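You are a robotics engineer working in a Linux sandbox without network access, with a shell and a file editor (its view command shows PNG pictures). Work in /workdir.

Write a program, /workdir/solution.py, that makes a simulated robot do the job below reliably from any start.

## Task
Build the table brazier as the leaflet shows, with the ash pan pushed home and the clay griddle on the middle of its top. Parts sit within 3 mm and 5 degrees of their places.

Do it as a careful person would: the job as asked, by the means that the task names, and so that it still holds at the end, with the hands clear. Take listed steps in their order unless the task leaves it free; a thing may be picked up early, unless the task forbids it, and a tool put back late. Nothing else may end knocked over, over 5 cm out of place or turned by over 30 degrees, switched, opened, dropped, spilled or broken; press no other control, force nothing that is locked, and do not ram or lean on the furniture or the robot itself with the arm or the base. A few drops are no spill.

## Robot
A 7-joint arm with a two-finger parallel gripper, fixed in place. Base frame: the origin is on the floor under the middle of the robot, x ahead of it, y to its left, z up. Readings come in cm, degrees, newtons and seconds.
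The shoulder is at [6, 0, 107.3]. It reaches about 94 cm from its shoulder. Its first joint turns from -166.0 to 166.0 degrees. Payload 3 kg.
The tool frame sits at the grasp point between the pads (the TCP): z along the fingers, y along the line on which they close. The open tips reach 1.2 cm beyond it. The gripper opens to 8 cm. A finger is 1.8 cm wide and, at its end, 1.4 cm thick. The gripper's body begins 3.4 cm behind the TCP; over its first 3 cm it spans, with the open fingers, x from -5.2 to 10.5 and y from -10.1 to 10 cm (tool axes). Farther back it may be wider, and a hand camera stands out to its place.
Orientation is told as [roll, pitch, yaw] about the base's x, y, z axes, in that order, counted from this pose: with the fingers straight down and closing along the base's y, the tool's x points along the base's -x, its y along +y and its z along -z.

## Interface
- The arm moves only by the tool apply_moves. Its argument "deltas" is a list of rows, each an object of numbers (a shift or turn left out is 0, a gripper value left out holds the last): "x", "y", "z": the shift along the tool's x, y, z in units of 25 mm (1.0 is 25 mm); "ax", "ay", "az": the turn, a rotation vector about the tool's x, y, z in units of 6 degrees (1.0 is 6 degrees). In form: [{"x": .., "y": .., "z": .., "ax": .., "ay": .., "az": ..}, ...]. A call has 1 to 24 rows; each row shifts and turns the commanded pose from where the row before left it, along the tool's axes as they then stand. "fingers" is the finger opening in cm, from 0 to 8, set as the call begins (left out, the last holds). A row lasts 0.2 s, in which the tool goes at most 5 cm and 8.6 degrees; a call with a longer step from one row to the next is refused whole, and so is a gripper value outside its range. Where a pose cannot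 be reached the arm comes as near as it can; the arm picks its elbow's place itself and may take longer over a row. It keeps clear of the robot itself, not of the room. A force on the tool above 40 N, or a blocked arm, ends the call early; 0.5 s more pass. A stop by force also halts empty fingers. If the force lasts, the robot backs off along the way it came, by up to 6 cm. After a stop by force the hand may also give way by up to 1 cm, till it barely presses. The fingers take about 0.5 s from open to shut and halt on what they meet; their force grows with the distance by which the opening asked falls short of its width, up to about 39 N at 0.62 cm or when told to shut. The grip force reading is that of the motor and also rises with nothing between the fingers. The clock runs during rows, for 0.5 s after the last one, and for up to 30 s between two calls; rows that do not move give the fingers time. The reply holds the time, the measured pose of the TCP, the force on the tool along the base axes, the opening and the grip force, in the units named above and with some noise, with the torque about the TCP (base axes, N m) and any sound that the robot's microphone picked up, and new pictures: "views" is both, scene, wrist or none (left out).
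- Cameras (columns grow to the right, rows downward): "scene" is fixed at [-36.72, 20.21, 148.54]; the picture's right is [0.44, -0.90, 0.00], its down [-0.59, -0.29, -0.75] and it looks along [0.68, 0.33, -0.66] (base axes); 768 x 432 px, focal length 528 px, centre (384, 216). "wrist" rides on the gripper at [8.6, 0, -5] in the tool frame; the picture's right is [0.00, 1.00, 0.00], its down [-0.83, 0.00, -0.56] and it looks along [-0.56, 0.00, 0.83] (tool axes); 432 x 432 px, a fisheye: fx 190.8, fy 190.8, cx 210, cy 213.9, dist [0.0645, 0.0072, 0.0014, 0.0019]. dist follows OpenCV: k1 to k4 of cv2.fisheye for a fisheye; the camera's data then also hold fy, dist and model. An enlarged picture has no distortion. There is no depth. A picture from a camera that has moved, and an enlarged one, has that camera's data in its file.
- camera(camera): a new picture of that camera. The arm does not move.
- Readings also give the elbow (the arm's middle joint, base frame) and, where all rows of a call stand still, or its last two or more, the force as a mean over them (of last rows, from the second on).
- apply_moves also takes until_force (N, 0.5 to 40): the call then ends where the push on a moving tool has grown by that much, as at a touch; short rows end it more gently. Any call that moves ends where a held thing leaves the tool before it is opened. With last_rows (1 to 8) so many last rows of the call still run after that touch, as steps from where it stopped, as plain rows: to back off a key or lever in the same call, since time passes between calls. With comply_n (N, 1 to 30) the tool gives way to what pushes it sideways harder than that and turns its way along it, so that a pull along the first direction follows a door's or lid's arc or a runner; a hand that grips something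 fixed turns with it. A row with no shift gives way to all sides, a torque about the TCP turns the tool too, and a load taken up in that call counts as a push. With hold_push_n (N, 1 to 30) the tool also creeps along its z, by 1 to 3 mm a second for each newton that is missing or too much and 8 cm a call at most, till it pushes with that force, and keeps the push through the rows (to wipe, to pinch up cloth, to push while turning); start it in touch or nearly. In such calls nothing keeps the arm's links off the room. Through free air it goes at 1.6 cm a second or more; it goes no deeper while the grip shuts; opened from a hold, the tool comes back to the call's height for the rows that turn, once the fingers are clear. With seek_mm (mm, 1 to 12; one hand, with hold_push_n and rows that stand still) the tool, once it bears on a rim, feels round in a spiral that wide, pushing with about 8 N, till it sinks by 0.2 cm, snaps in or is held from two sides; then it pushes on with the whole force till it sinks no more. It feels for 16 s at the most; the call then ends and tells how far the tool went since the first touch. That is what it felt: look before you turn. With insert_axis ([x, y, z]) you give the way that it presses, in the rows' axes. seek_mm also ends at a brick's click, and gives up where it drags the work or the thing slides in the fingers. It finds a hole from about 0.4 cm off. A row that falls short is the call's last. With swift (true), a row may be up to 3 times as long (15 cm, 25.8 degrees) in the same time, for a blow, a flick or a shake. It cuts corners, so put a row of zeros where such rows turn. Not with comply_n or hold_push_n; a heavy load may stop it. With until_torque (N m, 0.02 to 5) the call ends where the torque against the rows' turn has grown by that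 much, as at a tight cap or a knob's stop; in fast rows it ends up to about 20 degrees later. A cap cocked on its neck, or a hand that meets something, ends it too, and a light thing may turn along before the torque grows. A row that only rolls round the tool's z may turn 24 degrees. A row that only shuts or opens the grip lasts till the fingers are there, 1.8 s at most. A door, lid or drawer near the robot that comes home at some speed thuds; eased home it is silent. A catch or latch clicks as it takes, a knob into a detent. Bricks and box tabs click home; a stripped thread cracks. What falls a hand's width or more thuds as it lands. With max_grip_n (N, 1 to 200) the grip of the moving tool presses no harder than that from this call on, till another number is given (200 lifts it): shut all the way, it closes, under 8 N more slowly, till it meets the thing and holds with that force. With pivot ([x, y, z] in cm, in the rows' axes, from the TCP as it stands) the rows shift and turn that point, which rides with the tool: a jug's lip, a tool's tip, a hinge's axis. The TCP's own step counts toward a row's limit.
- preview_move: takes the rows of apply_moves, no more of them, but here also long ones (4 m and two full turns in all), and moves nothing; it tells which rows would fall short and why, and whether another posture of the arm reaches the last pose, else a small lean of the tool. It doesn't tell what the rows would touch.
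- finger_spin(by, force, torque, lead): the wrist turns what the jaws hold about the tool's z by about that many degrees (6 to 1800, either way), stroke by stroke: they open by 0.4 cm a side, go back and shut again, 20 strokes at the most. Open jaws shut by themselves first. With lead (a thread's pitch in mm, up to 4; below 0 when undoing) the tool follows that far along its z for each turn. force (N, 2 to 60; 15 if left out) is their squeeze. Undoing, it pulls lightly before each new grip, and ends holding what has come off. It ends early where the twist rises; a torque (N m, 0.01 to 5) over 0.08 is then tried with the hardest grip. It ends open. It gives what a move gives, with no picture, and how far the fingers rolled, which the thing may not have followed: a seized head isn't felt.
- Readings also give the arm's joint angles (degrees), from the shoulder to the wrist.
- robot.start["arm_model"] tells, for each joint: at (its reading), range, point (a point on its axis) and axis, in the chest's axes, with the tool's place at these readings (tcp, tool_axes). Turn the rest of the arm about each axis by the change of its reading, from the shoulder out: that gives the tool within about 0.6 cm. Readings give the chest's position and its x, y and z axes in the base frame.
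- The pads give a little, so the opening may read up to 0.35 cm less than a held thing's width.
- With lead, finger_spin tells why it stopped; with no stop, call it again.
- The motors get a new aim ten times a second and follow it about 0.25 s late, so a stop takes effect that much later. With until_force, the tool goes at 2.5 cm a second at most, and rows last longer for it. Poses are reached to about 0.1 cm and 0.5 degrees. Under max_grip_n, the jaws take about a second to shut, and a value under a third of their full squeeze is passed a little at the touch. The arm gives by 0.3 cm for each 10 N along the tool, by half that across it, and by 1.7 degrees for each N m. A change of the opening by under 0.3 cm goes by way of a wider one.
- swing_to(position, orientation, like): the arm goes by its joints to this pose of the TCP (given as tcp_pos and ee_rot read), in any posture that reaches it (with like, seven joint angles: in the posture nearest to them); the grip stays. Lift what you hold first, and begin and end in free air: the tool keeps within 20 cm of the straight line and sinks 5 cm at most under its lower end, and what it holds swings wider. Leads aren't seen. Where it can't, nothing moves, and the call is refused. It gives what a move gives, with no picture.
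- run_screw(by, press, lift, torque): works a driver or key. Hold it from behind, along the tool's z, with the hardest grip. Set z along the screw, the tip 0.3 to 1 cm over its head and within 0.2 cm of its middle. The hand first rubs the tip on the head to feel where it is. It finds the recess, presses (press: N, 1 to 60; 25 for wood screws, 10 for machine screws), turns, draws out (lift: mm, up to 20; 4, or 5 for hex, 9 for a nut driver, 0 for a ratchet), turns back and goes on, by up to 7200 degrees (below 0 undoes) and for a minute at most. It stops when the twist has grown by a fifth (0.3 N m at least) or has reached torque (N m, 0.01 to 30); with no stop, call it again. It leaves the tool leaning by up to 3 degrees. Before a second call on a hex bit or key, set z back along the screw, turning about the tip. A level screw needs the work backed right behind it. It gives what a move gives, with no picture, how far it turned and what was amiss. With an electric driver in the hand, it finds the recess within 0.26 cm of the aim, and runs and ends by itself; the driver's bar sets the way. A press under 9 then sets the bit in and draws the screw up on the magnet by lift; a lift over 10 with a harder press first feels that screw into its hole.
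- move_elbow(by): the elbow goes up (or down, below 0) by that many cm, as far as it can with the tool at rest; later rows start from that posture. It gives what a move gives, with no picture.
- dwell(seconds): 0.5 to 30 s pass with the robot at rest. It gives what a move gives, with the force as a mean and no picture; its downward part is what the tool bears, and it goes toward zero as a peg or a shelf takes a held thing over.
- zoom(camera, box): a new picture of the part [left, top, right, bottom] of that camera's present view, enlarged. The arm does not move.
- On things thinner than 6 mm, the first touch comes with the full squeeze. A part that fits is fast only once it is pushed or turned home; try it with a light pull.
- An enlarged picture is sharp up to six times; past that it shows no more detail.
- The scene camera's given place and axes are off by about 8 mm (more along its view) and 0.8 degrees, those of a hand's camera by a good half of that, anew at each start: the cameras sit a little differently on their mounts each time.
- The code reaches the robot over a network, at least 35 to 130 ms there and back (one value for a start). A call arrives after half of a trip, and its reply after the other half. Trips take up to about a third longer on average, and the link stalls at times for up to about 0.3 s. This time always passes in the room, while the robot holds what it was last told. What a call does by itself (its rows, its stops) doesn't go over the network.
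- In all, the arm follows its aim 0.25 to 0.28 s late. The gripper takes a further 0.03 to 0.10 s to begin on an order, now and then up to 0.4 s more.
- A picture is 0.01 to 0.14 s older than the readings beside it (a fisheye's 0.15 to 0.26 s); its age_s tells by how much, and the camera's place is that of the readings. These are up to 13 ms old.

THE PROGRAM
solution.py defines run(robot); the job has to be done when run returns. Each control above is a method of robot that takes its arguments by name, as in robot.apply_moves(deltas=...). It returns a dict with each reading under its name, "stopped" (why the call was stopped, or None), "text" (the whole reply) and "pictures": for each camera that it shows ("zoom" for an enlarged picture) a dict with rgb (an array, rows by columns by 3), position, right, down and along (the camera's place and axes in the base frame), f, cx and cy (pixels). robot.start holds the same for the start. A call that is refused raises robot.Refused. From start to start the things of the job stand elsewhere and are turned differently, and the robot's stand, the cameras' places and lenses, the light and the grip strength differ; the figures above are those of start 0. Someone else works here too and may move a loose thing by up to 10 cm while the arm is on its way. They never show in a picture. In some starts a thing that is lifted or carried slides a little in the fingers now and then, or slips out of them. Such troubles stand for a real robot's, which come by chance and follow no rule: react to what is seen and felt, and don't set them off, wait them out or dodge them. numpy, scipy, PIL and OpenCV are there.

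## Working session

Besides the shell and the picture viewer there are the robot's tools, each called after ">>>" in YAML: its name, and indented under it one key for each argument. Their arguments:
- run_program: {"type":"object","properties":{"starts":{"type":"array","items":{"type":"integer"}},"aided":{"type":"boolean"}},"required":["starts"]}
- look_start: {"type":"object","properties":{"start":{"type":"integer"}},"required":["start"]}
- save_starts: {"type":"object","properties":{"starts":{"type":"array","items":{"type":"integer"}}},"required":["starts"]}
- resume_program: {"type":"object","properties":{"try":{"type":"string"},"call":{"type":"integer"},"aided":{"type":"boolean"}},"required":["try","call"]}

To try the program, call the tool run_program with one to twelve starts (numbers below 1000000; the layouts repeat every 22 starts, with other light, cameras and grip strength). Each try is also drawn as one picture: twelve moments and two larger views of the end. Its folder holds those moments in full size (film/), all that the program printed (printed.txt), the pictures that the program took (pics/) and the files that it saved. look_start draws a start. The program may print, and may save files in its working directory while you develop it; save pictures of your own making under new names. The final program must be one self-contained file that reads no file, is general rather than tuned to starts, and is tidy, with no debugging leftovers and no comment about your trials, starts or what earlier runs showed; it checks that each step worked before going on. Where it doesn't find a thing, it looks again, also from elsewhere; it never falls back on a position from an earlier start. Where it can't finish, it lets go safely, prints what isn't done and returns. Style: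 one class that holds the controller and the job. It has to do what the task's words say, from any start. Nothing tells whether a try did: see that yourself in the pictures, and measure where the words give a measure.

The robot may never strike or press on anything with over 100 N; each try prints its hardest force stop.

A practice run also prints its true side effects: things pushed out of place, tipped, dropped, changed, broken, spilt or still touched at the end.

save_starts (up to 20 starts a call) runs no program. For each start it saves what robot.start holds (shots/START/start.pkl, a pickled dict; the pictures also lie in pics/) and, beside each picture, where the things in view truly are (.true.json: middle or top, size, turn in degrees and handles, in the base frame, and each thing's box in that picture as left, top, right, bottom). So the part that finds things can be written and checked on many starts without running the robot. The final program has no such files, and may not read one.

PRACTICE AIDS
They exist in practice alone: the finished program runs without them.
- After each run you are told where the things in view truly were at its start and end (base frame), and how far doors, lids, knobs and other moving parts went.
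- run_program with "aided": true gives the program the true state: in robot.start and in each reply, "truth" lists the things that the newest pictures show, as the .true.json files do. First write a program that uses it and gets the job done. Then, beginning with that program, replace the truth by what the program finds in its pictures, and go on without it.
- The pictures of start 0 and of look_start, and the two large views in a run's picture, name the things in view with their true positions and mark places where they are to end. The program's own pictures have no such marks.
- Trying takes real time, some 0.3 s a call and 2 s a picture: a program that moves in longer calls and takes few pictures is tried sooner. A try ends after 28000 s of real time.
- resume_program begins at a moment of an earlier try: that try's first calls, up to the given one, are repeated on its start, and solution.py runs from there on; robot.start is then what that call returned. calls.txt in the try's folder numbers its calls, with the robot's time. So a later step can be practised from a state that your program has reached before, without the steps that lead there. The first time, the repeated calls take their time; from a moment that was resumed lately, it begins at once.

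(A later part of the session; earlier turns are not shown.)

```bash
cd /workdir; cat src/d_vision* src/e_arm*
```

```text
# ---------------------------------------------------------------- pictures

def ramp(value, none, full):
    return np.clip((value - none) / (full - none), 0, 1)


def tint_maps(rgb):
    """For each tint, how well the colours go with it, from 0 to 1."""
    logs = np.log(rgb + 6.0)
    red, yellow = logs[..., 0] - logs[..., 1], logs[..., 1] - logs[..., 2]
    light = rgb.mean(-1)
    grey = ramp(red, 0.30, 0.18) * ramp(red, -0.25, -0.12) * ramp(yellow, 0.24, 0.14)
    maps = {ANY: np.ones_like(red),
            BLUE: ramp(-red - yellow, 0.05, 0.35),
            RED: ramp(red - yellow, 0.15, 0.4) * ramp(red, 0.3, 0.55),
            CLAY: ramp(red, 0.30, 0.42) * ramp(red - yellow, 0.65, 0.45) * ramp(red - yellow, -0.15, 0.0),
            IRON: grey * ramp(light, 165, 125),
            GREY: grey,
            BROWN: ramp(red, 0.18, 0.28) * ramp(red - yellow, -0.08, 0.02) * ramp(light, 160, 125),
            METAL: np.maximum(grey, 0.35),
            PAPER: ramp(yellow, 0.19, 0.12) * ramp(np.abs(red), 0.25, 0.15) * ramp(light, 120, 160),
            SHINE: ramp(np.abs(yellow), 0.24, 0.14) * ramp(red, 0.25, 0.15) * ramp(light, 105, 150)}
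    return np.stack([maps[tint] for tint in sorted(maps)], -1).astype(np.float32)


def project(view, points):
    """Pixels of points that are given in the camera's frame."""
    x, y, z = np.moveaxis(points, -1, 0)
    if view.dist is None:
        scale = view.f / np.maximum(z, 1e-3)
    else:
        radius = np.maximum(np.hypot(x, y), 1e-9)
        angle = np.arctan2(radius, z)
        scale = view.f * angle * np.polyval([*view.dist[::-1], 1], angle * angle) / radius
    return np.stack([view.cx + scale * x, view.cy + scale * y], -1)


def in_picture(view, points, pixels, margin):
    height, width = view.rgb.shape[:2]
    u, v = np.moveaxis(pixels, -1, 0)
    inside = (u > margin) & (v > margin) & (u < width - margin - 1) & (v < height - margin - 1)
    return inside & (points[..., 2] > view.cone * np.linalg.norm(points, axis=-1))


def sample(image, pixels):
    pixels = pixels.astype(np.float32)
    return cv2.remap(image, pixels[..., 0], pixels[..., 1], cv2.INTER_LINEAR,
                     borderMode=cv2.BORDER_REPLICATE)


def crossed(boxes, eye, points):
    """For each point and box: does the box stand between the point and the eye?"""
    ray = (eye - points).astype(np.float32)
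    ray[np.abs(ray) < 1e-6] = 1e-6
    enter, leave = np.float32(0.004), np.float32(1)
    for axis in range(3):
        a, b = ((boxes[:, side, axis].astype(np.float32) - points[:, axis, None].astype(np.float32))
                / ray[:, axis, None] for side in (0, 1))
        enter, leave = np.maximum(enter, np.minimum(a, b)), np.minimum(leave, np.maximum(a, b))
    return enter < leave


def hidden(points, eye, screens):
    """Which points the screens (pairs of pose and boxes) hide from the eye."""
    result = np.zeros(len(points), bool)
    for pose, boxes in screens:
        back = inverse(pose)
        result |= crossed(boxes, carry(back, eye), carry(back, points)).any(1)
    return result


def outline(view, camera, part, pose, screens):
    """The points of a part that make up its outline in a view: numbers, pixels, outward normals, pixels per cm."""
    to_camera = inverse(camera) @ pose
    eye = inverse(to_camera)[:3, 3]
    sight = eye - part.points
    faces = (np.sum(sight * part.first, 1) > 0) != (np.sum(sight * part.second, 1) > 0)
    index = np.flatnonzero(faces)
    points = carry(to_camera, part.points[index])
    index = index[in_picture(view, points, project(view, points), 4)]
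    covered = crossed(part.boxes, eye, part.points[index]) & (part.owners[index, None] != part.box_owners)
    index = index[~covered.any(1)]
    index = index[~hidden(carry(pose, part.points[index]), camera[:3, 3], screens)]
    points = part.points[index]
    pixels = project(view, carry(to_camera, points))
    along = project(view, carry(to_camera, points + 0.02 * part.tangents[index])) - pixels
    normals = unit(along[:, ::-1] * (1, -1))
    out = np.cross(part.tangents[index], unit(sight[index]))
    out *= np.sign(np.sum(out * (part.first[index] + part.second[index]), 1))[:, None]
    step = np.sum((project(view, carry(to_camera, points + 0.02 * unit(out))) - pixels) * normals, 1)
    return index, pixels, normals * np.sign(step)[:, None], np.maximum(np.abs(step) / 0.02, 1e-3)


def find_edges(view, pixels, normals, tints, reach):
    """Looks across an outline for the step from the part's tint to another.

    Gives each step's offset along the normal (pixels) and how clear it is (0 to 1).
    """
    span = int(np.ceil(min(reach.max(), 60))) + 4
    steps = np.arange(-span, span + 1.0)
    lines = pixels[:, None] + steps[None, :, None] * normals[:, None]
    side = 1.2 * (normals[:, ::-1] * (1, -1))[:, None]
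    colours = sum(sample(view.rgb, lines + k * side) for k in (-1, 0, 1)) / 3
    own = np.take_along_axis(tint_maps(colours), tints[:, None, None], 2)[..., 0]
    slope = np.linalg.norm(colours[:, 2:] - colours[:, :-2], axis=2)
    before, here, after = slope[:, 1:-3], slope[:, 2:-2], slope[:, 3:-1]
    inner = np.max([own[:, :-6], own[:, 1:-5], own[:, 2:-4] * (tints == SHINE)[:, None]], 0)
    outer = np.where((tints == ANY)[:, None], 0.5, np.minimum(own[:, 6:], own[:, 5:-1]))
    clear = here ** 2 / (here ** 2 + 18.0 ** 2) * inner * (1 - 0.6 * outer)
    clear *= (here >= before) & (here > after)
    offsets = steps[3:-3] + 0.5 * (before - after) / np.minimum(before + after - 2 * here, -1e-6)
    near = np.exp(-(steps[3:-3] / reach[:, None]) ** 2) * (np.abs(steps[3:-3]) <= reach[:, None] + 1)
    best = np.argmax(clear * near * np.sqrt(here), 1)[:, None]
    pick = lambda values: np.take_along_axis(values, best, 1)[:, 0]
    return np.clip(pick(offsets), -span, span), pick(clear * (near > 0))


def match(view, camera, part, pose, screens, reach):
    """Pairs a part's outline with the edges in a view, up to `reach` cm from it.

    Enamel mirrors at a grazing angle, so there its tint does not count.
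    """
    index, pixels, normals, scale = outline(view, camera, part, pose, screens + [view.hand])
    if len(index) < 3:
        return None
    sight = unit(carry(inverse(pose), camera[:3, 3]) - part.points[index])
    facing = np.maximum(np.sum(sight * part.first[index], 1), np.sum(sight * part.second[index], 1))
    tints = np.where((facing < 0.2) & np.isin(part.tints[index], (BLUE, RED)), ANY, part.tints[index])
    offsets, clear = find_edges(view, pixels, normals, tints, np.maximum(reach * scale, 2.5))
    return Record(index=index, pixels=pixels, normals=normals, scale=scale, offsets=offsets, clear=clear)


def support(views, part, pose, screens, evenly=False):
    """The share of a part's visible outline that lies on edges, and the number of points in that outline.

    With `evenly`, the small solids of the part count for about as much as the large ones.
    """
    found = [m for m in (match(view, view.camera, part, pose, screens, 0.1) for view in views) if m]
    if not found:
        return 0.0, 0
    hits = np.concatenate([(m.clear > 0.12) & (np.abs(m.offsets) < np.maximum(1.1, 0.06 * m.scale)) for m in found])
    owners = np.concatenate([part.owners[m.index] for m in found])
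    return float(np.average(hits, weights=1 / (np.bincount(owners)[owners] + 25) if evenly else None)), len(hits)


def fit(views, part, pose, freedom, reaches, screens, pivot=None, lens_freedom=None):
    """Moves a part until its outline lies on the edges in the views.

    `freedom` tells how far (cm, degrees) it may well be off along and about the axes of `pivot`.
    With `lens_freedom`, the camera's seat on the hand is corrected too. Gives both results.
    """
    pivot = pose if pivot is None else pivot
    spread = np.r_[freedom, np.zeros(6) if lens_freedom is None else lens_freedom]
    stiffness = 1 / np.maximum(spread * np.tile(np.repeat([1, np.pi / 180], 3), 2), 1e-6) ** 2
    local, state = inverse(pivot) @ pose, np.zeros(12)
    for reach in reaches:
        pose = pivot @ nudge(state[:6]) @ local
        square, pull = np.diag(stiffness), -stiffness * state
        for view in views:
            camera = view.camera @ nudge(state[6:])
            m = match(view, camera, part, pose, screens, reach)
            if m is None:
                continue
            world = carry(pose, part.points[m.index])
            points = carry(inverse(camera), world)
            slope = np.stack([np.sum((project(view, points + 1e-3 * axis) - m.pixels) * m.normals, 1)
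                              for axis in np.eye(3)], 1) / 1e-3
            own = slope @ camera[:3, :3].T @ pivot[:3, :3]
            own *= np.abs(own) > 0.1 * np.linalg.norm(own, axis=1, keepdims=True)      # so slight a pull is mostly blur
            lever = carry(inverse(pivot), world) - state[:3]
            rows = np.c_[own, np.cross(lever, own), -slope, -np.cross(points, slope)]
            weight = m.clear / (1 + (m.offsets / np.maximum(0.5 * reach * m.scale, 0.8)) ** 2) ** 2
            weight /= 3 + (m.scale * (0.03 + 0.4 * reach)) ** 2
            square += rows.T @ (rows * weight[:, None])
            pull += rows.T @ (weight * m.offsets)
        state += np.linalg.solve(square, pull)
    return pivot @ nudge(state[:6]) @ local, nudge(state[6:])


def filling(part):
    """Points inside a part, with their tints and their weights."""
    inside, owners = [], []
    for (low, high), owner in zip(part.boxes, part.box_owners):
        counts = np.maximum(1, np.round((high - low) / 0.7)).astype(int)
        lattice = np.stack(np.meshgrid(*[(np.arange(n) + 0.5) / n for n in counts]), -1).reshape(-1, 3)
        inside.append(low + lattice * (high - low))
        owners += [owner] * len(lattice)
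    tints = part.tints[np.searchsorted(part.owners, owners)]
    weights = np.bincount(tints)[tints] ** -0.8 * np.select([tints == ANY, tints == METAL], [0.001, 0.4], 1)
    return np.concatenate(inside), tints, weights / weights.sum()


def tinted(views, part, pose, screens):
    """How well the colours where a part should show go with its tints, from 0 to 1."""
    inside, tints, weights = (values[::3] for values in filling(part))
    unlike = tints[:, None] != part.tints[np.searchsorted(part.owners, part.box_owners)]
    points, total, seen = carry(pose, inside), 0.0, 1e-3
    for view in views:
        local, eye = carry(inverse(view.camera), points), view.camera[:3, 3]
        pixels = project(view, local)
        covered = np.any(crossed(part.boxes, carry(inverse(pose), eye), inside) & unlike, 1)
        vote = weights * in_picture(view, local, pixels, 1) * ~(covered | hidden(points, eye, screens + [view.hand]))
        total += vote @ tint_maps(sample(view.rgb, pixels[None]))[0, np.arange(len(tints)), tints]
        seen += vote.sum()
    return total / seen


def stencil(part, rest):
    """Points that should show a resting part's tints, and, weighted below zero, points that should not."""
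    inside, tints, weights = filling(part)
    inside = carry(rest, inside)
    around = (inside[:, None] + 1.1 * np.array([X, Y, -X, -Y])).reshape(-1, 3)
    free = np.ones(len(around), bool)
    for height in (-0.6, 0, 0.6):
        local = carry(inverse(rest), around + height * Z)[:, None]
        free &= ~np.all((local > part.boxes[:, 0] - 0.4) & (local < part.boxes[:, 1] + 0.4), 2).any(1)
    against = np.repeat(weights, 4)[free]
    return (np.r_[inside, around[free]], np.r_[tints, np.repeat(tints, 4)[free]],
            np.r_[weights, -0.5 * against / against.sum()])


def uncovered(view, screens):
    """1 for the pixels that show none of the screens, else 0."""
    mask = np.ones(view.rgb.shape[:2], np.float32)
    lattice = np.array(list(product((0, 0.5, 1), repeat=3)))
    for pose, boxes in screens:
        for low, high in boxes:
            points = carry(inverse(view.camera) @ pose, low + lattice * (high - low))
            pixels = project(view, points[points[:, 2] > 0])
            if len(pixels) > 2:
                cv2.fillConvexPoly(mask, cv2.convexHull(np.round(pixels).astype(np.int32)), 0)
    return mask


def agreement(views, maps, grid, tint, screens=None):
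    """How well the views agree that the points of a grid have a tint. `maps` has each view's tints and mask."""
    total, seen = 0.3 * np.log(0.2), 0.3
    for view, (tints, mask) in zip(views, maps):
        local = carry(inverse(view.camera), grid)
        pixels = project(view, local)
        vote = sample(mask, pixels) * in_picture(view, local, pixels, 1)
        if screens:
            vote *= ~hidden(grid.reshape(-1, 3), view.camera[:3, 3], screens).reshape(vote.shape)
        total, seen = total + vote * np.log(0.1 + sample(tints[..., tint], pixels)), seen + vote
    return (np.exp(total / seen) - 0.1).astype(np.float32)


def likely_poses(views, part, rest, yaws, centre, radius, screens, count=20):
    """Places round `centre` at which the views agree on a part's tints, the best first."""
    cell, storey = 0.4, 0.8
    points, tints, weights = stencil(part, rest)
    half = int(np.linalg.norm(points[:, :2], axis=1).max() / cell) + 2
    cells = int(radius / cell)
    line = np.arange(-cells - half, cells + half + 1) * cell
    storeys = (points[:, 2] // storey).astype(int)
    maps = [(tint_maps(view.rgb), uncovered(view, screens + [view.hand])) for view in views]
    layers = []
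    for number, tint in set(zip(storeys, tints)):
        chosen = (storeys == number) & (tints == tint)
        grid = np.stack(np.meshgrid(line, line, points[chosen, 2].mean()), -1)[:, :, 0] + centre
        layers.append((agreement(views, maps, grid, tint), chosen))
    peaks = []
    for yaw in yaws:
        spots = np.round(carry(turn(Z, yaw), points)[:, :2] / cell).astype(int) + half
        score = 0
        for layer, chosen in layers:
            mask = np.zeros((2 * half + 1, 2 * half + 1), np.float32)
            np.add.at(mask, (spots[chosen, 1], spots[chosen, 0]), weights[chosen])
            score = score + cv2.matchTemplate(layer, mask, cv2.TM_CCORR)
        for row, column in np.argwhere((score == cv2.dilate(score, np.ones((5, 5)))) & (score > 0.1)):
            place = centre + cell * np.array([column - cells, row - cells, 0])
            peaks.append((score[row, column], yaw, place))
    kept = []
    for score, yaw, place in sorted(peaks, key=lambda peak: -peak[0]):
        if all(np.linalg.norm(place - other) > 1.5 or abs(wrap(yaw - angle)) > 16 for angle, other in kept):
            kept.append((yaw, place))
            if len(kept) == count:
                break
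    return [shift(*place) @ turn(Z, yaw) @ rest for yaw, place in kept]


def tumbled_poses(views, part, rest, tint, centre, radius, screens, alike, count=24):
    """Poses at any slant in which a flat part fills the room where the views agree on its tint, the best first.

    `alike` are the screens that have this tint themselves.
    """
    cell = 0.6
    points, _, weights = stencil(part, rest)
    inside, around = (np.flatnonzero(chosen) for chosen in (weights > 0.1 * weights.max(), weights < 0))
    index = np.r_[inside[::len(inside) // 36 + 1], around[::len(around) // 24 + 1]]
    points, weights = points[index], np.where(weights[index] > 0, 1, -0.7)
    middle_point = points[weights > 0].mean(0)
    rim = int(np.linalg.norm(points - middle_point, axis=1).max() / cell) + 2
    line = np.arange(-int(radius / cell) - rim, int(radius / cell) + rim + 1) * cell
    floor = np.stack(np.meshgrid(line, line, 0), -1)[:, :, 0] + centre
    maps = [(tint_maps(view.rgb), uncovered(view, alike + [view.hand])) for view in views]
    room = np.array([agreement(views, maps, floor + z * Z, tint, screens) for z in np.arange(0.1, 17, cell)])
    room = np.pad(room, ((rim, rim), (0, 0), (0, 0)))
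    seeds = ndimage.uniform_filter(room, (1, 5, 5))
    cells = np.argwhere(seeds[:, rim:-rim:2, rim:-rim:2] > 0.15) * (1, 2, 2) + (0, rim, rim)
    cells = cells[np.argsort(-seeds[tuple(cells.T)])[:2500]]
    turns = [turn(Z, towards) @ turn(Y, tilt) @ turn(Z, yaw) for tilt in range(0, 91, 10) for yaw in range(0, 180, 15)
             for towards in np.linspace(0, 360, 1 + int(28 * np.sin(np.radians(tilt))), endpoint=False)]
    strides = np.array(room.strides) // room.itemsize
    steps = np.array([np.round(carry(pose, points - middle_point)[:, [2, 1, 0]] / cell).astype(int) @ strides for pose in turns])
    scores = np.array([room.ravel()[start + steps] @ weights.astype(np.float32) for start in cells @ strides])
    kept = []
    for best in np.argsort(-scores.ravel())[:3000]:
        (z, row, column), pose = cells[best // len(turns)], turns[best % len(turns)]
        pose = shift(*floor[row, column] + (0.1 + (z - rim) * cell) * Z) @ pose
        if len(kept) < count and all(np.linalg.norm(pose[:3, 3] - other[:3, 3]) > 2
                                     or np.abs(np.diag(pose.T @ other)[:3]).min() < 0.93 for other in kept):
            kept.append(pose)
    return [pose @ shift(*-middle_point) @ rest for pose in kept]


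# ---------------------------------------------------------------- arm and hand

DOWN = turn(Y, 180)                            # the tool with its fingers straight down
TIP = 1.15                                     # how far the finger tips reach beyond the TCP
CAMERA_MOUNT = shift(8.62, 0, -5.04) @ turn(Y, -34.27) @ turn(Z, 90)
HAND = np.array([[(-2.3, -10.2, -6), (2.3, 10.2, -3.4)], [(-3.1, -10.2, -10.5), (3.1, 10.2, -6)],
                 [(-5.3, -1.8, -8.8), (-2, 1.8, -3.9)], [(6.9, -1.4, -9), (10.6, 1.4, -4.6)],
                 [(3, -0.7, -10.2), (7, 0.7, -6.5)], [(-4.5, -9.5, -15), (4.5, 10.2, -10.5)]])


def hand_boxes(opening):
    """The hand's body and fingers in the tool frame."""
    finger = np.array([[(-0.9, 0, -0.6), (0.9, 1.4, TIP)], [(-1, 0.4, -1.4), (1, 1.9, -0.6)],
                       [(-1.05, 0.4, -3.4), (1.05, 2.5, -1.4)]]) + opening / 2 * Y
    return np.concatenate([HAND, finger, np.sort(finger * (1, -1, 1), axis=1)])


def blocks_at(pose, boxes):
    """Boxes as rows of centre, three axes and half sizes."""
    rows = np.empty((len(boxes), 5, 3))
    rows[:, 0], rows[:, 1:4], rows[:, 4] = carry(pose, boxes.mean(1)), pose[:3, :3].T, np.ptp(boxes, axis=1) / 2
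    return rows


def clearance(these, those):
    """The least gap between two sets of blocks, below zero if they overlap (separating axes)."""
    radius = np.linalg.norm(these[:, None, 4], axis=2) + np.linalg.norm(those[:, 4], axis=1)
    i, j = np.nonzero(np.linalg.norm(these[:, None, 0] - those[:, 0], axis=2) < radius + 4)
    if not len(i):
        return 4.0
    a, b = these[i], those[j]
    mixed = np.cross(a[:, 1:4, None], b[:, None, 1:4]).reshape(-1, 9, 3)
    axes = np.concatenate([a[:, 1:4], b[:, 1:4], unit(mixed + 1e-7 * a[:, 1:2])], 1)
    width = sum(np.abs(axes @ c[:, 1:4].transpose(0, 2, 1)) @ c[:, 4, :, None] for c in (a, b))
    apart = np.abs(axes @ (a[:, 0] - b[:, 0])[:, :, None]) - width
    return min(4.0, float(apart.max(1).min()))


def lowest(blocks):
    return float(np.min(blocks[:, 0, 2] - np.sum(np.abs(blocks[:, 1:4, 2]) * blocks[:, 4], 1)))


def arm_from(start):
    """The arm's joints in the robot's frame, from the readings at the start."""
    model, chest = start["arm_model"], np.array(start["chest position"])
    tool = shift(*(chest + model["tcp"]))
    tool[:3, :3] = Rotation.from_matrix(np.transpose(model["tool_axes"])).as_matrix()
    return Record(at=np.radians(model["at"]), limits=np.radians(model["range"]).T, tool=tool,
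                  points=chest + model["point"], axes=unit(np.array(model["axis"])))


def forward(arm, joints):
    """For rows of joint angles (radians): tool poses, and each joint's point and axis."""
    frame = np.tile(np.eye(4), (len(joints), 1, 1))
    points, axes = np.empty((2, len(joints), 7, 3))
    for n, (point, axis) in enumerate(zip(arm.points, arm.axes)):
        points[:, n], axes[:, n] = frame[:, :3, :3] @ point + frame[:, :3, 3], frame[:, :3, :3] @ axis
        angle = (joints[:, n] - arm.at[n])[:, None, None]
        skew = np.cross(np.eye(3), axis)
        step = np.tile(np.eye(4), (len(joints), 1, 1))
        step[:, :3, :3] += np.sin(angle) * skew + (1 - np.cos(angle)) * (skew @ skew)
        step[:, :3, 3] = point - step[:, :3, :3] @ point
        frame = frame @ step
    return frame @ arm.tool, points, axes


def postures(arm, poses, seeds=None):
    """Joint angles with the elbow up for these tool poses, and for each the room left (degrees).

    The room is the least distance of a joint from its end or of the elbow from straight;
    it is below zero where the pose is out of reach.
    """
    poses = np.reshape(poses, (-1, 4, 4))
    low, high = arm.limits.copy()
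    low[3], low[5] = np.radians(27), np.radians(-20)
    if seeds is None:
        bearing = heading((poses[:, :3, 3] - 12 * poses[:, :3, 2] - arm.points[0]).T)
        level = Rotation.from_matrix(poses[:, :3, :3] @ DOWN[:3, :3]).as_quat()
        yaw = 2 * np.degrees(np.arctan2(level[:, 2], level[:, 3]))
        seeds = np.tile([0.0, 25, 0, 100, 0, 60, 0], (len(poses), 1))
        seeds[:, 0], seeds[:, 6] = bearing, wrap(bearing - yaw + 45) - 45
        seeds = np.radians(seeds)
    joints = np.array(np.broadcast_to(seeds, (len(poses), 7)))
    for sweep in range(40):
        reached, points, axes = forward(arm, joints)
        twist = Rotation.from_matrix(poses[:, :3, :3] @ reached[:, :3, :3].transpose(0, 2, 1)).as_rotvec()
        error = np.c_[poses[:, :3, 3] - reached[:, :3, 3], 30 * twist]
        jacobian = np.concatenate([np.cross(axes, reached[:, None, :3, 3] - points), 30 * axes], 2)
        wish = 0.3 * (np.exp(-5 * (joints - low)) - np.exp(-5 * (high - joints)))
        wish[:, 2] -= 0.3 * joints[:, 2]
        wish *= sweep < 30
        square = jacobian.transpose(0, 2, 1) @ jacobian + np.eye(6) * (8 if sweep < 12 else 0.5)
        rest = error[..., None] - jacobian.transpose(0, 2, 1) @ wish[..., None]
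        step = wish + (jacobian @ np.linalg.solve(square, rest))[..., 0]
        step /= np.maximum(1, np.abs(step).max(1, keepdims=True) / 0.35)
        joints = np.clip(joints + step, low, high)
    room = np.degrees(np.minimum(joints - low, high - joints).min(1))
    return joints, np.where(np.linalg.norm(error, axis=1) < 0.05, room, -1.0)


def wrist_blocks(arm, joints):
    """Blocks round the forearm and the wrist."""
    _, (points,), (axes,) = forward(arm, joints[None])
    offset = unit(points[6] - points[5] - axes[6] * np.dot(points[6] - points[5], axes[6]))
    return np.array([[points[5] + 4.2 * offset, offset, axes[5], axes[6], (9.4, 5.5, 6)],
                     [points[5] - 14 * axes[4], axes[4], axes[5], np.cross(axes[4], axes[5]), (18, 10, 5)]])


def outward(arm, pose):
    """The level direction from the shoulder to a pose."""
    return unit((pose[:3, 3] - arm.points[0]) * (1, 1, 0))
```

```bash
cd /workdir; cat src/f_find* src/g_plan* src/h_move*
```

```text
# ---------------------------------------------------------------- finding the parts

ROUGH, FINE = (1.5, 1.1, 0.8, 0.6, 0.4, 0.3, 0.2), (0.5, 0.4, 0.3, 0.2, 0.15, 0.1, 0.07, 0.05)
FLAT, IN_SLOT, PROPPED = (3, 3, 0.01, 0, 0, 20), (3, 2, 0.01, 0.4, 0, 10), (3, 3, 1, 10, 8, 20)
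BUILT_IN, ANYHOW = (0.3, 0.3, 0.3, 1.5, 1.5, 3), (2, 2, 2, 15, 15, 15)
SLOT = np.array([[(-7.5, -0.8, -0.1), (7.5, 0.8, 1.4)]])
NEXT_SLOTS = [shift(x) for x in (0, -1.5, 1.5)]      # the grate looks much the same one slot on
IN_RACK = shift(z=RACK_FLOOR)
HANDLE_ON_TOP = shift(0, 4.35, 2.43) @ turn(X, 105)
SURE = {"base": 0.6, "ash pan": 0.33, "pot frame": 0.5, "griddle": 0.5, "grate": 0.5}
RESTS = {"base": [(np.eye(4), 360)], "ash pan": [(shift(y=-4.65), 360)], "grate": [(np.eye(4), 180)],
         "pot frame": [(np.eye(4), 90)], "griddle": [(np.eye(4), 180)], "draught wall": [(IN_RACK, 180)],
         "handle wall": [(HANDLE_ON_TOP, 360)]}


def thing(kind, pose, fallen=False):
    return Record(kind=kind, part=(FALLEN if fallen else SHAPES)[kind], pose=pose, placed=False, fallen=fallen)


def become(item, other):
    item.part, item.pose, item.placed, item.fallen = other.part, other.pose, other.placed, other.fallen


def middle(item):
    return carry(item.pose, (item.part.boxes.min((0, 1)) + item.part.boxes.max((0, 1))) / 2)


def points_of(item):
    return carry(item.pose, item.part.points)


def lies(item):
    return item.kind.endswith("wall") and slant(item.pose[:3, 2]) > 30


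def lies_flat(item):
    return abs(item.pose[2, 1]) > 0.9


def screens_of(things, *left_out):
    return [(other.pose, other.part.boxes) for other in things if all(other is not item for item in left_out)]


def settled(views, item, reaches, screens):
    """The item as it fits the views best, resting as it does now, with its share of matched outline."""
    if item.placed or item.fallen:
        freedom, pivot = ANYHOW if item.fallen else BUILT_IN, shift(*middle(item))
    elif lies(item):
        freedom, pivot = PROPPED, item.pose @ shift(z=WALL_HEIGHT / 2) @ turn(X, -90)
    elif item.kind.endswith("wall"):
        freedom, pivot = IN_SLOT, item.pose
        screens = screens + [(item.pose, SLOT)]
    else:
        freedom, pivot = FLAT, shift(*middle(item))
    result = thing(item.kind, item.pose, item.fallen)
    result.pose, _ = fit(views, result.part, item.pose, freedom, reaches, screens, pivot)
    share, count = support(views, result.part, result.pose, screens)
    result.count = count
    result.tint = tinted(views, result.part, result.pose, screens)
    if item.fallen and item.kind == "pierced wall":       # it mirrors what is round it; its holes tell top from bottom
        share, result.tint = 0.7 * share + 0.3 * support(views, VENTS, result.pose, screens)[0], result.tint + 0.25
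    result.score = share * count / (count + 15) * ramp(result.tint, 0, 0.7)
    return result


def convincing(item):
    """The score above which a fit is believed."""
    return 0.58 if item.fallen and item.kind == "pierced wall" else SURE.get(item.kind, 0.42)


def rocked(views, item, screens):
    """The fit of a fallen item, tipped this way and that about its edges till it gets no better."""
    size = np.ptp(item.part.boxes, axis=(0, 1))
    sides = np.eye(3)[np.argsort(size)[1:]]
    while item.fallen and item.score < 0.75:
        centre = carry(inverse(item.pose), middle(item))
        edges = [(shift(*centre + end * size * across), along) for along, across in (sides, sides[::-1]) for end in (0.5, -0.5)]
        guesses = [item.pose @ edge @ turn(along, angle) @ inverse(edge) for edge, along in edges for angle in (10, -10, 22, -22)]
        best = max((settled(views, thing(item.kind, guess, True), ROUGH[2:] + FINE[4:6], screens) for guess in guesses),
                   key=lambda fitted: fitted.score)
        if best.score < item.score + 0.02:
            break
        item = best
    return item


def in_fingers(views, item, pads, screens):
    """The pose of a held item, which may have turned about the pads or slid down between them."""
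    edge_on = item.grip.width < 0.5
    part = joined(item.part, corner_shape(item.part.tints[0]), np.eye(4)) if edge_on else item.part
    down = unit(pads[:3, :3] @ (pads[2, :3] * (-1, 0, -1)))
    cameras = [[view for view in views if view.name == name] for name in ("wrist", "scene")]

    def attempt(guess, reaches):
        pose, _ = fit(views, part, guess, item.grip.play, reaches, screens, pads)
        away, turned = np.linalg.norm(carry(pose @ inverse(item.pose), pads[:3, 3]) - pads[:3, 3]), gap(pose, item.pose)[1]
        change = away / 8 + turned / 50
        shares = [support(group, part, pose, screens, evenly=True) for group in cameras]
        share = np.average([share for share, _ in shares], weights=[min(count, 80) + 1 for _, count in shares])
        return share - min(change, 0.08) - change / 6 - edge_on * np.clip(turned - 1, 0, 2) / 25, pose

    tried = [attempt(item.pose, reaches) for reaches in (FINE, FINE[3:], FINE[5:])]
    if max(score for score, _ in tried) < 0.8:
        moves = [(0, angle) for angle in (0, 3, -3, 6, -6, 10, -10, 15, -15, 22, -22, 30, -30)]
        moves += product((0.7, 1.4, 2.1, 2.8), (0, 7, -7, 16, -16))
        guesses = [shift(*slid * down) @ pads @ turn(Y, angle) @ inverse(pads) @ item.pose for slid, angle in moves]
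        rough = sorted((attempt(guess, (0.8, 0.5, 0.3, 0.15, 0.08)) for guess in guesses), key=lambda fitted: -fitted[0])
        tried += [attempt(pose, FINE) for _, pose in rough[:3]]
    return max(tried, key=lambda fitted: fitted[0])[1]


def twins(item):
    """Poses in which a part looks nearly as it does in this one."""
    if item.kind == "griddle":
        moves = [turn(Z, angle) for angle in range(0, 180, 12)]
    elif item.kind == "base":
        moves = QUARTERS
    elif item.kind == "grate":
        moves = [quarter @ slot for quarter in QUARTERS[:2] for slot in NEXT_SLOTS]
    elif item.kind.endswith("wall") and item.fallen:
        moves = [shift(z=WALL_HEIGHT / 2) @ turn(axis, 180) @ shift(z=-WALL_HEIGHT / 2) for axis in (0 * X, X, Y, Z)]
    elif item.kind == "handle wall" and lies(item):
        about = shift(*middle(item))
        return [about @ quarter @ inverse(about) @ item.pose for quarter in QUARTERS]
    elif item.kind == "handle wall":
        moves = QUARTERS[::2]
    elif item.kind == "ash pan":
        moves = [np.eye(4), shift(y=12) @ turn(Z, 180)]
    else:
        moves = QUARTERS[:1]
    return [item.pose @ move for move in moves]


def nearest(views, point, count):
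    """The views that show a point best."""
    def remoteness(view):
        local = carry(inverse(view.camera), point)
        return np.linalg.norm(local) + 100 * (not in_picture(view, local, project(view, local), 25) or local[1] > 0.3 * local[2])
    return sorted(views, key=remoteness)[:count]


def overlaps(item, others):
    """Does the item take up room that another thing has?"""
    blocks = blocks_at(item.pose, item.part.boxes)
    return any(np.linalg.norm(middle(other) - middle(item)) < 1.5
               or clearance(blocks, blocks_at(other.pose, other.part.boxes)) < -0.7
               for other in others if "rack" not in (item.kind, other.kind))


def best_of(views, kind, guesses, others, fallen=False):
    """The best of the fits that begin at these guesses, or None."""
    screens = screens_of(others)

    def ranked(poses, reaches):
        items = [thing(kind, pose, fallen) for pose in poses]
        items = [settled(nearest(views, middle(item), 4), item, reaches, screens) for item in items]
        return sorted((item for item in items if fallen and item.score > 0.72 or not overlaps(item, others)),
                      key=lambda item: -item.score)

    first = ranked(guesses, ROUGH)[:4 if fallen else 2]
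    if first and first[0].score < 0.7:
        first += [rocked(nearest(views, middle(item), 4), item, screens) for item in first if fallen]
    second = ranked([pose for item in first for pose in twins(item)], ROUGH[1:] + FINE[4:6])
    return second[0] if second else None


def table_edge(views, base, screens):
    """The table, found by its front edge, which runs along before the base."""
    part = SHAPES["table"]
    poses = [fit(views, part, base.pose @ turn(Z, yaw) @ shift(y=y), (0, 2, 0, 0, 0, 5), ROUGH + FINE[4:], screens)[0]
             for y in np.arange(-29, -10, 2.5) for yaw in (0, -7, 7)]
    return thing("table", max(poses, key=lambda pose: np.prod(support(views, part, pose, screens))))


def search(views, kind, centre, radius, others):
    """The likeliest part of this kind round a point on the table, or None."""
    wide = [view for view in views if view.dist is not None]
    screens = screens_of([other for other in others if other.kind != "rack"])
    guesses = [pose for rest, period in RESTS.get(kind, ())
               for pose in likely_poses(wide, SHAPES[kind], rest, np.arange(0, period, 10), centre, radius, screens)]
    racked = [other for other in others if other.kind.endswith("wall") and not lies(other) and not other.placed]
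    for wall in racked[:1]:
        level = shift(*wall.pose[:3, 3]) @ turn(Z, heading(wall.pose[:3, 0]))
        for half in QUARTERS[::2]:
            if kind == "rack":
                guesses += [level @ half @ shift(0, -slot, -RACK_FLOOR) for slot in RACK_SLOTS]
            elif kind.endswith("wall"):
                guesses += [level @ shift(y=y) @ half for y in np.arange(-12, 12.1, 1.2) if abs(y) > 2]
    if kind.endswith("wall"):
        guesses += [rack.pose @ shift(0, slot, RACK_FLOOR) @ half for rack in others if rack.kind == "rack"
                    for slot in RACK_SLOTS for half in QUARTERS[::2]]
    if kind == "base":
        guesses += [pose @ turn(Z, angle) for pose in guesses[:3] for angle in range(10, 90, 10)]
    return best_of(views, kind, guesses, others)


def leaning_poses(others):
    """Poses in which a wall stands in the rack or leans on one that does."""
    poses = [rack.pose @ shift(0, slot, RACK_FLOOR) for rack in others if rack.kind == "rack" for slot in RACK_SLOTS]
    for wall in (other for other in others if other.kind.endswith("wall") and not lies(other)):
        for half, foot, away in product(QUARTERS[::2], (0, RACK_TOP - RACK_FLOOR), np.arange(1.5, 8.6, 1)):
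            angle = max(np.arctan2(away, WALL_HEIGHT - foot), np.arcsin(away / WALL_HEIGHT))
            poses.append(wall.pose @ half @ shift(0, away + 2 * SHEET, foot) @ turn(X, np.degrees(angle)))
    return poses


def vented_poses(view, count=3):
    """Poses of the pierced wall that go with the likeliest double rows of spots in a view."""
    grey = view.rgb.mean(-1)
    ring = np.array([np.roll(grey, step, (0, 1)) for step in np.round(circle(0, 0, 3.7, 12)).astype(int)])
    contrast = np.abs(cv2.GaussianBlur(grey, (0, 0), 0.7) - np.median(ring, 0)) - 1.5 * ring.std(0)
    spots = np.argwhere((contrast == cv2.dilate(contrast, np.ones((5, 5)))) & (contrast > 4))[:, ::-1]
    spots = spots[np.linalg.norm(spots - (view.cx, view.cy), axis=1) < 1.05 * view.f]
    if len(spots) < 8:
        return []
    lens = np.array([(view.f, 0, view.cx), (0, view.f, view.cy), (0, 0, 1)])
    rays = cv2.fisheye.undistortPoints(spots[None].astype(float), lens, np.array(view.dist))[0]
    tree = KDTree(rays)
    near = tree.query(rays, 7)[1]
    origin, along, up = np.array([(rays[n[0]], rays[a] - rays[n[0]], rays[b] - rays[n[0]])
                                  for n in near for a in n[1:] for b in n[1:] if a != b]).transpose(1, 0, 2)[:, :, None]
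    columns, rows = np.tile(np.arange(-3, 4), 2)[:, None], np.repeat((0, 1), 7)[:, None]
    misses, partners = tree.query(origin + columns * along + rows * up)
    hits = ramp(misses / np.minimum(*np.linalg.norm([along, up], axis=3)), 0.5, 0.1)
    hits *= np.abs(np.sum(unit(along) * unit(up), 2)) < 0.85
    poses = []
    for n in np.argsort(-hits.sum(1))[:count]:
        if hits[n].sum() > 7:
            _, turns, shifts, _ = cv2.solvePnPGeneric(HOLES[hits[n] > 0], rays[partners[n, hits[n] > 0]], np.eye(3), None,
                                                      flags=cv2.SOLVEPNP_IPPE)
            poses += [view.camera @ nudge(np.r_[offset[:, 0], angles[:, 0]]) for angles, offset in zip(turns, shifts)]
    return [pose @ flip for pose in poses if np.isfinite(pose).all() for flip in (np.eye(4), shift(z=12.5) @ turn(X, 180))]


def search_fallen(views, kind, centre, radius, others):
    """The likeliest part of this kind round a point, however it lies there, or None."""
    part = FALLEN[kind]
    tint = GREY if part.tints[0] == METAL else part.tints[0]
    kin = {BLUE: (BLUE,), RED: (RED, CLAY), CLAY: (RED, CLAY)}.get(tint, (ANY, IRON, METAL, PAPER))
    alike = [(other.pose, other.part.boxes[np.isin(other.part.box_owners, other.part.owners[np.isin(other.part.tints, kin)])])
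             for other in others if other.kind != "rack"]
    wide = [view for view in views if view.dist is not None]
    guesses = tumbled_poses(wide, part, UPRIGHT if kind.endswith("wall") else np.eye(4), tint, centre, radius,
                            screens_of(others), alike)
    if kind.endswith("wall"):
        guesses += leaning_poses(others)
    if kind == "pierced wall":
        guesses += [pose for view in wide for pose in vented_poses(view) if -3 < pose[2, 3] - centre[2] < 25]
    return best_of(views, kind, guesses, others, fallen=True)


# ---------------------------------------------------------------- grips and places

PAD = 0.3                                      # from the TCP to the middle of the pads
SWING = 30                                     # the hand's angle to the normal of a wall that hangs by its handle
PAN_SHORT = 5.5                                # how far from home the pan is put down, to be pushed
LEANS = [(sign * tilt, 0) for tilt in (5, 10, 20, 30, 45) for sign in (1, -1)] + [(0, 0), (0, -15), (0, 15)]
SCOOPS = ((0, 1.4), (0, 2.6), (15, 3), (30, 5), (30, 8), (45, 8), (60, 8))      # angle and opening
OUT_OF_WALL = shift(z=HANDLE_UP) @ turn(X, -90)
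WALL_PLACES = {side: turn(Z, angle) @ shift(0, GROOVE, FLOOR)
               for side, angle in (("back", 0), ("left", 90), ("front", 180), ("right", -90))}
PLACES = {"pierced wall": WALL_PLACES["back"], "draught wall": WALL_PLACES["front"],
          "ash pan": shift(0, -GROOVE - 0.1, FLOOR), "grate": shift(z=FLOOR + LEDGE),
          "pot frame": shift(z=POST_TOP), "griddle": shift(z=POST_TOP + FRAME_HEIGHT)}
STEPS = [("pierced wall", WALL_PLACES["back"]), ("handle wall", WALL_PLACES["right"]),
         ("handle wall", WALL_PLACES["left"])] + list(PLACES.items())[1:]
ENTRIES = {"pierced wall": POST_TOP - FLOOR, "draught wall": POST_TOP - FLOOR, "handle wall": POST_TOP - FLOOR,
           "grate": POST_TOP - FLOOR - LEDGE, "pot frame": PIN_TOP - POST_TOP, "griddle": 0.0}
SYMMETRY = {"pierced wall": QUARTERS[::2], "draught wall": QUARTERS[::2], "handle wall": QUARTERS[:1],
            "ash pan": QUARTERS[:1], "grate": QUARTERS[::2], "pot frame": QUARTERS, "griddle": QUARTERS[::2]}
< truncated lines 273-363 >
...h(0, -1.6, 0.45, yaw, tilt, 1.3, 2.0) for yaw in (90, -90) for tilt in range(-42, 43, 7)]
    if item.kind == "grate":
        return [pinch(0, 0, 1.5, yaw, tilt, 2.6 if yaw % 180 else 0.96, 2.0, 0.2 * (yaw % 180 > 0))
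                for yaw in (0, 90, 180, 270) for tilt in (0, -5, 5, -15, 15, -25, 25, -35, 35, -45, 45)]
    if item.kind == "pot frame":
        return [pinch(6.5, 0, 0.5, yaw, tilt, 2.36, 1.8, frame=quarter)
                for quarter in QUARTERS for yaw in (90, -90) for tilt in (-15, 0, 15)]
    return [pinch(7.68, 0, 1.45, yaw, tilt, 0.85, 1.8, frame=half)
            for half in QUARTERS[::2] for yaw in (90, -90) for tilt in (-15, 0, 15)]


def presses_for(item, away, facing):
    """Tool poses in which the shut fingers bear on a part, to slide it. `away` points from the robot."""
    if item.kind == "handle wall" and item.pose[2, 1] > 0:
        spots = [(carry(item.pose, (0, HANDLE_OUT, HANDLE_UP)) + 0.2 * Z, None)]
        spots += [(carry(item.pose, (x, SHEET, z)), item.pose[:3, 1]) for x, z in ((0, 4.2), (-3.6, 4.8), (3.6, 4.8))]
    elif item.kind == "grate":
        spots = [(carry(item.pose, 3 * Z), None), (carry(item.pose, 0.4 * Z) - 4.8 * away, Z)]
    else:
        up = np.sign(item.pose[2, 1])
        spots = [(carry(item.pose, (x, up * SHEET, z)), up * item.pose[:3, 1]) for x, z in ((0, 5.3), (-2.5, 5.3), (2.5, 5.3))]
    corners = np.array([(x, y, TIP) for x in (-0.9, 0.9) for y in (-1.4, 1.4)])
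    presses = []
    for (number, (spot, normal)), yaw, (tilt, roll) in product(enumerate(spots), range(0, 360, 15), LEANS):
        pose = turn(Z, facing + yaw) @ DOWN @ turn(Y, tilt) @ turn(X, roll)
        tips = carry(pose, corners)
        depth = tips @ (Z if normal is None else normal)
        pose[:3, 3] = spot - tips[depth < depth.min() + 0.05].mean(0)
        if clearance(blocks_at(shift(z=0.5) @ pose, hand_boxes(0)), blocks_of([item])) > 0.3:
            presses.append(bearing(pose, 0.3 * min(number, 1) + (abs(tilt) + 2 * abs(roll)) / 90))
    return presses


def bearing(pose, cost, way=None):
    """A pose of the shut fingers to slide a part from: on it, or beside it if they are to push it this way."""
    return Record(pose=pose, way=way, run_in=0, scoop=[], opening=0, cost=cost)


def shoves_for(item, way):
    """Tool poses from which the shut fingers push a leaning wall lengthwise."""
    points, shoves = points_of(item), []
    for drop, yaw, lean in product((0.6, 1.2, 1.8, 2.6, 3.4), (0, 90, 180, 270), (0, 20, 40)):
        band = points[np.abs(points[:, 2] - points[:, 2].max() + drop) < 0.3]
        for spot, off in product(band[np.argsort(band @ way)[:1]], (0, 0.5, -0.5)):
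            pose = turn(Z, heading(way)) @ turn(Y, -lean) @ turn(Z, yaw) @ DOWN
            pose[:3, 3] = spot + off * np.cross(Z, way) + (TIP - 0.9) * Z
            blocks = lambda back: blocks_at(shift(*-back * way) @ pose, hand_boxes(0))
            back = next((back for back in np.arange(0.8, 4, 0.2) if clearance(blocks(back), blocks_of([item])) > 0.5), None)
            if back and clearance(blocks(back - 1.2)[len(HAND):], blocks_of([item])) < -0.2:
                shoves.append(bearing(shift(*-back * way) @ pose, abs(drop - 2.6) / 6 + lean / 90 + abs(off) / 2, way))
    return shoves


def pushes():
    """Tool poses, seen from the ash pan, in which the shut fingers' edge bears on the end of its knob."""
    return [shift(0, -2.72, 1.7) @ turn(X, lean) @ turn(Z, 90 * side) @ DOWN @ shift(0.9 * side, 0, -TIP)
            for lean in range(25, 61, 5) for side in (1, -1)]


def trials(kind):
    """Shifts to try one by one where a part bears on a rim instead of going in."""
    if kind.endswith("wall"):
        return [shift(x, y) for x, y in ((0, 0), (0, 0), (0, 0.08), (0, -0.08), (0, 0), (0, 0.15), (0, -0.15), (0.3, 0),
                                         (-0.3, 0), (0, 0.05), (0, -0.05), (0, 0.23), (0, -0.23), (0, 0.32), (0, -0.32))]
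    rings = [shift(x, y) for radius in (0.13, 0.27) for x, y in circle(0, 0, radius, 6)]
    return [np.eye(4)] * 2 + rings


def way_home(kind, goal, short=0):
    """The poses through which a part comes to its place, or this far above it, from a start in free air."""
    if kind == "ash pan":
        return [goal @ shift(0, -y, 0.3) for y in (12.8, 9, PAN_SHORT)]
    return [shift(z=max(z * (ENTRIES[kind] + 1.2), short)) @ goal for z in (1, 0.5, 0)]


def between(start, goal, length, angle):
    """Even steps from one pose to another, none longer than these."""
    distance, turned = gap(start, goal)
    count = int(max(distance / length, turned / angle)) + 1
    step = inverse(start) @ goal
    whole = np.r_[step[:3, 3], rotation_vector(step)]
    return [start @ nudge(whole * (n + 1) / count) for n in range(count)]


def lengths(poses):
    """How far along a chain each of its poses lies."""
    return np.r_[0, np.cumsum([distance for distance, _ in map(gap, poses, poses[1:])])]


def paced(poses, length, angle):
    """Steps of an even size along a chain of poses, with a soft start and end."""
    sizes = [max(distance / length, turned / angle, 1e-6) for distance, turned in map(gap, poses, poses[1:])]
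    marks = np.r_[0, np.cumsum(sizes)]
    speeds = np.ones(int(marks[-1]) + 2)
    speeds[[0, -1]] = 0.5
    steps = []
    for mark in np.cumsum(speeds) / speeds.sum() * marks[-1]:
        n = min(np.searchsorted(marks, mark, side="right") - 1, len(sizes) - 1)
        step = inverse(poses[n]) @ poses[n + 1]
        steps.append(poses[n] @ nudge(np.r_[step[:3, 3], rotation_vector(step)] * (mark - marks[n]) / sizes[n]))
    return steps


def blocks_of(things):
    return np.concatenate([blocks_at(item.pose, item.part.boxes) for item in things] + [np.zeros((0, 5, 3))])


def footprint(things):
    """The outline round all these things: the part of the table that is known to be there."""
    return cv2.convexHull(np.concatenate([points_of(item)[:, :2] for item in things]).astype(np.float32))


# ---------------------------------------------------------------- the job

KIT = ("pot frame", "griddle", "draught wall", "handle wall", "handle wall", "pierced wall", "rack", "grate",
       "ash pan")
TOLERANCES = {"ash pan": 0.22, "griddle": 0.2, "grate": 0.8}      # the grate is dark, and its walls keep it in place
SEARCH_STANCES = (((26, 0, 85), (26, -70, 60), (26, 70, 60)), ((34, 0, 55), (32, -120, 70), (32, 120, 70), (36, 30, 80)))
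TABLE_GUESS = 74.0
INLAND = 17.0                                  # the front wall, raised at the table's edge, could fall over it


class Builder:
    """Holds the robot and what is known of the table, and does the job."""

    def __init__(self, robot):
        self.robot, self.reply = robot, robot.start
        self.arm = arm_from(robot.start)
        self.bias = np.eye(4)
        self.lenses = {"wrist": np.eye(4), "scene": np.eye(4)}
        self.things, self.done, self.attempts = [], [], []
        self.base = self.held = self.dropped = self.ground = None
        self.table = thing("table", shift(0, -99, TABLE_GUESS))

    # ------------------------------------------------------------ moving

    def reading(self):
        pose = shift(*self.reply["tcp_pos"])
        pose[:3, :3] = Rotation.from_euler("xyz", self.reply["ee_rot"], degrees=True).as_matrix()
        return pose @ DOWN

    def tool(self):
        return self.reading() @ self.bias

    def joints(self):
        return np.radians(self.reply["joint angles"])

    def level(self):
        return self.table.pose[2, 3]

    def others(self, *left_out):
        return [item for item in self.things if item is not self.held and all(item is not x for x in left_out)]

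    def send(self, poses, **options):
        """Takes the tool through these poses, a row each. Tells whether nothing stopped it."""
        rows = []
        for before, after in zip([self.tool()] + poses, poses):
            step = inverse(before) @ after
            values = np.r_[step[:3, 3] / 2.5, np.degrees(rotation_vector(step)) / 6]
            rows.append(dict(zip(("x", "y", "z", "ax", "ay", "az"), map(float, values))))
        for first in range(0, len(rows), 24):
            self.reply = self.robot.apply_moves(deltas=rows[first:first + 24], **options)
            if self.reply["stopped"]:
                break
        if self.held:
            item = self.held
            item.pose = self.tool() @ item.in_hand
            if "left the tool" in (self.reply["stopped"] or "") or self.reply["grip_width"] < 0.3 * item.grip.width:
                self.held, self.dropped = None, item
                raise RuntimeError(f"the {item.kind} slipped out of the fingers")
        return not self.reply["stopped"]

    def glide(self, goal, pace=1.5, **options):
        """A straight move at `pace` cm a row."""
        return self.send(between(self.tool(), goal, pace, 4 * pace if pace < 1.5 else 6), **options)

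    def step(self, offset, pace=1.5, **options):
        """A straight move by an offset, with no turn."""
        return self.glide(shift(*offset) @ self.tool(), pace, **options)

    def rest(self, rows=1, **options):
        self.reply = self.robot.apply_moves(deltas=[{"x": 0.0}] * rows, **options)

    def hand_room(self, tool, opening, obstacles):
        """The least gap between the hand and the obstacles or the table, which the fingers may come close to."""
        hand, table = blocks_at(tool, hand_boxes(opening)), blocks_of([self.table])
        body = clearance(hand[:len(HAND)], np.r_[obstacles, table])
        return body if body < -3 else min(body, clearance(hand[len(HAND):], obstacles), clearance(hand[len(HAND):], table) + 0.6)

    def arm_room(self, joints, obstacles, load=None):
        """The least gap between the wrist, with the blocks of its load, and the obstacles or the table."""
        solid = np.r_[obstacles, blocks_of([self.table])]
        return min(clearance(wrist_blocks(self.arm, joints), solid) - 0.5, 4 if load is None else clearance(load, solid))

    def ease(self, chains, openings, obstacles):
        """For chains of tool poses: how well the robot fits in at the worst of each; it does above 0.3."""
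        merits = np.full(len(chains), 1.5)
        for n, opening in enumerate(np.broadcast_to(openings, len(chains))):
            for tool in chains[n][::-1]:
                if merits[n] > 0:
                    merits[n] = min(merits[n], self.hand_room(tool, opening, obstacles))
        stops = [(n, tool) for n in np.flatnonzero(merits > 0) for tool in chains[n]]
        if stops:
            owners, (joints, slack) = [n for n, _ in stops], postures(self.arm, [tool for _, tool in stops])
            np.minimum.at(merits, owners, slack / 12)
            for n, angles in zip(owners, joints):
                if merits[n] > 0:
                    merits[n] = min(merits[n], self.arm_room(angles, obstacles))
        return merits

    def load(self, tool):
        """The blocks of what the hand holds, as it sits there and as it may come to hang."""
        item = self.held
        return item and np.concatenate([blocks_at(tool @ seat, item.part.boxes)
                                        for seat in (item.in_hand, inverse(item.grip.carried))])

    def inland(self, poses):
        """The poses, moved back so that the load does not hang near the table's edge."""
        walked, centre = lengths(poses), carry(inverse(self.tool()), middle(self.held))
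        depths = np.array([carry(inverse(self.table.pose) @ pose, centre)[1] for pose in poses])
        back = np.min([INLAND - depths, 2 * walked, 0.6 * (walked[-1] - walked)], 0)
        return [shift(*max(amount, 0) * self.table.pose[:3, 1]) @ pose for amount, pose in zip(back, poses)]

    def ways(self, goal):
        """Ways to a goal (up, across by the joints, down), the lowest first: their poses and rough joint angles."""
        start = self.tool()
        outer = np.array([self.joints(), postures(self.arm, goal)[0][0]])
        low, high = sorted((start[2, 3], goal[2, 3]))
        rises = sorted(product((0, 1.5, 3, 6, 9, 13, 18, 24), (0, 5)), key=sum)
        for top, inward in [(low, 0)] + [(high + rise, inward) for rise, inward in rises]:
            ends, inner = [start, goal], outer.copy()
            for n, pose in enumerate(ends):
                lift = max(top - pose[2, 3], 0) * Z - inward * outward(self.arm, pose)
                raised = [shift(*share * lift) @ pose for share in (1, 0.75, 0.5, 0.25)]
                angles, slack = postures(self.arm, raised, outer[n])
                if lift.any() and slack.max() > 2:
                    ends[n], inner[n] = raised[np.argmax(slack > 2)], angles[np.argmax(slack > 2)]
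            across = np.linspace(*inner, int(np.degrees(np.ptp(inner, axis=0).max()) / 4) + 3)[1:-1]
            arc = [ends[0], *forward(self.arm, across)[0], ends[1]]
            slope = 1.5 * np.minimum(lengths(arc), lengths(arc[::-1])[::-1])
            arc = [shift(z=np.clip(top - pose[2, 3], 0, most)) @ pose for pose, most in zip(arc, slope)]
            up, down = [start] + between(start, ends[0], 2, 9), between(ends[1], goal, 3, 9)
            poses = up + arc[1:] + down
            joints = np.r_[np.linspace(outer[0], inner[0], len(up)), across, np.linspace(inner[1], outer[1], len(down) + 1)]
            if self.held and self.held.kind == "draught wall":
                yield self.inland(poses), joints
                if top < high + 5:
                    continue
            yield poses, joints

    def route(self, goal):
        """The first way to a goal that keeps clear, or else the least bad one, and its merit."""
        obstacles, best = blocks_of(self.others()), (-9, None)
        for poses, seeds in self.ways(goal):
            joints, slack = postures(self.arm, poses, seeds)
            gaps = [min(self.hand_room(pose, self.reply["grip_width"], obstacles), self.arm_room(angles, obstacles, self.load(pose)))
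                    for pose, angles in zip(poses, joints)]
            wanted = [min(min(gaps[end], 0.6) + aside(pose, poses[end]) / 4 for end in (0, -1)) for pose in poses]
            lacking = np.maximum(np.minimum(wanted, 2) - gaps, 0)
            merit = -lacking.max() - lacking.sum() / 30 - 0.7 * np.any(slack[3:] < 0)
            best = max(best, (merit, poses), key=lambda way: way[0])
            if merit > -0.25:
                break
        return best

    def travel(self, goal, **options):
        merit, poses = self.route(goal)
        if merit < -3:
            raise RuntimeError("there is no free way for the arm")
        if merit < -0.8:
            options["until_force"] = 5
        if not self.send(paced(poses, *((2.5, 6) if self.held else (4, 8))), **options):
            raise RuntimeError(f"the arm was stopped on its way ({self.reply['stopped']})")
        distance, angle = gap(self.tool(), goal)
        if distance > 1.5 or angle > 4:
            raise RuntimeError("the arm did not arrive")
```

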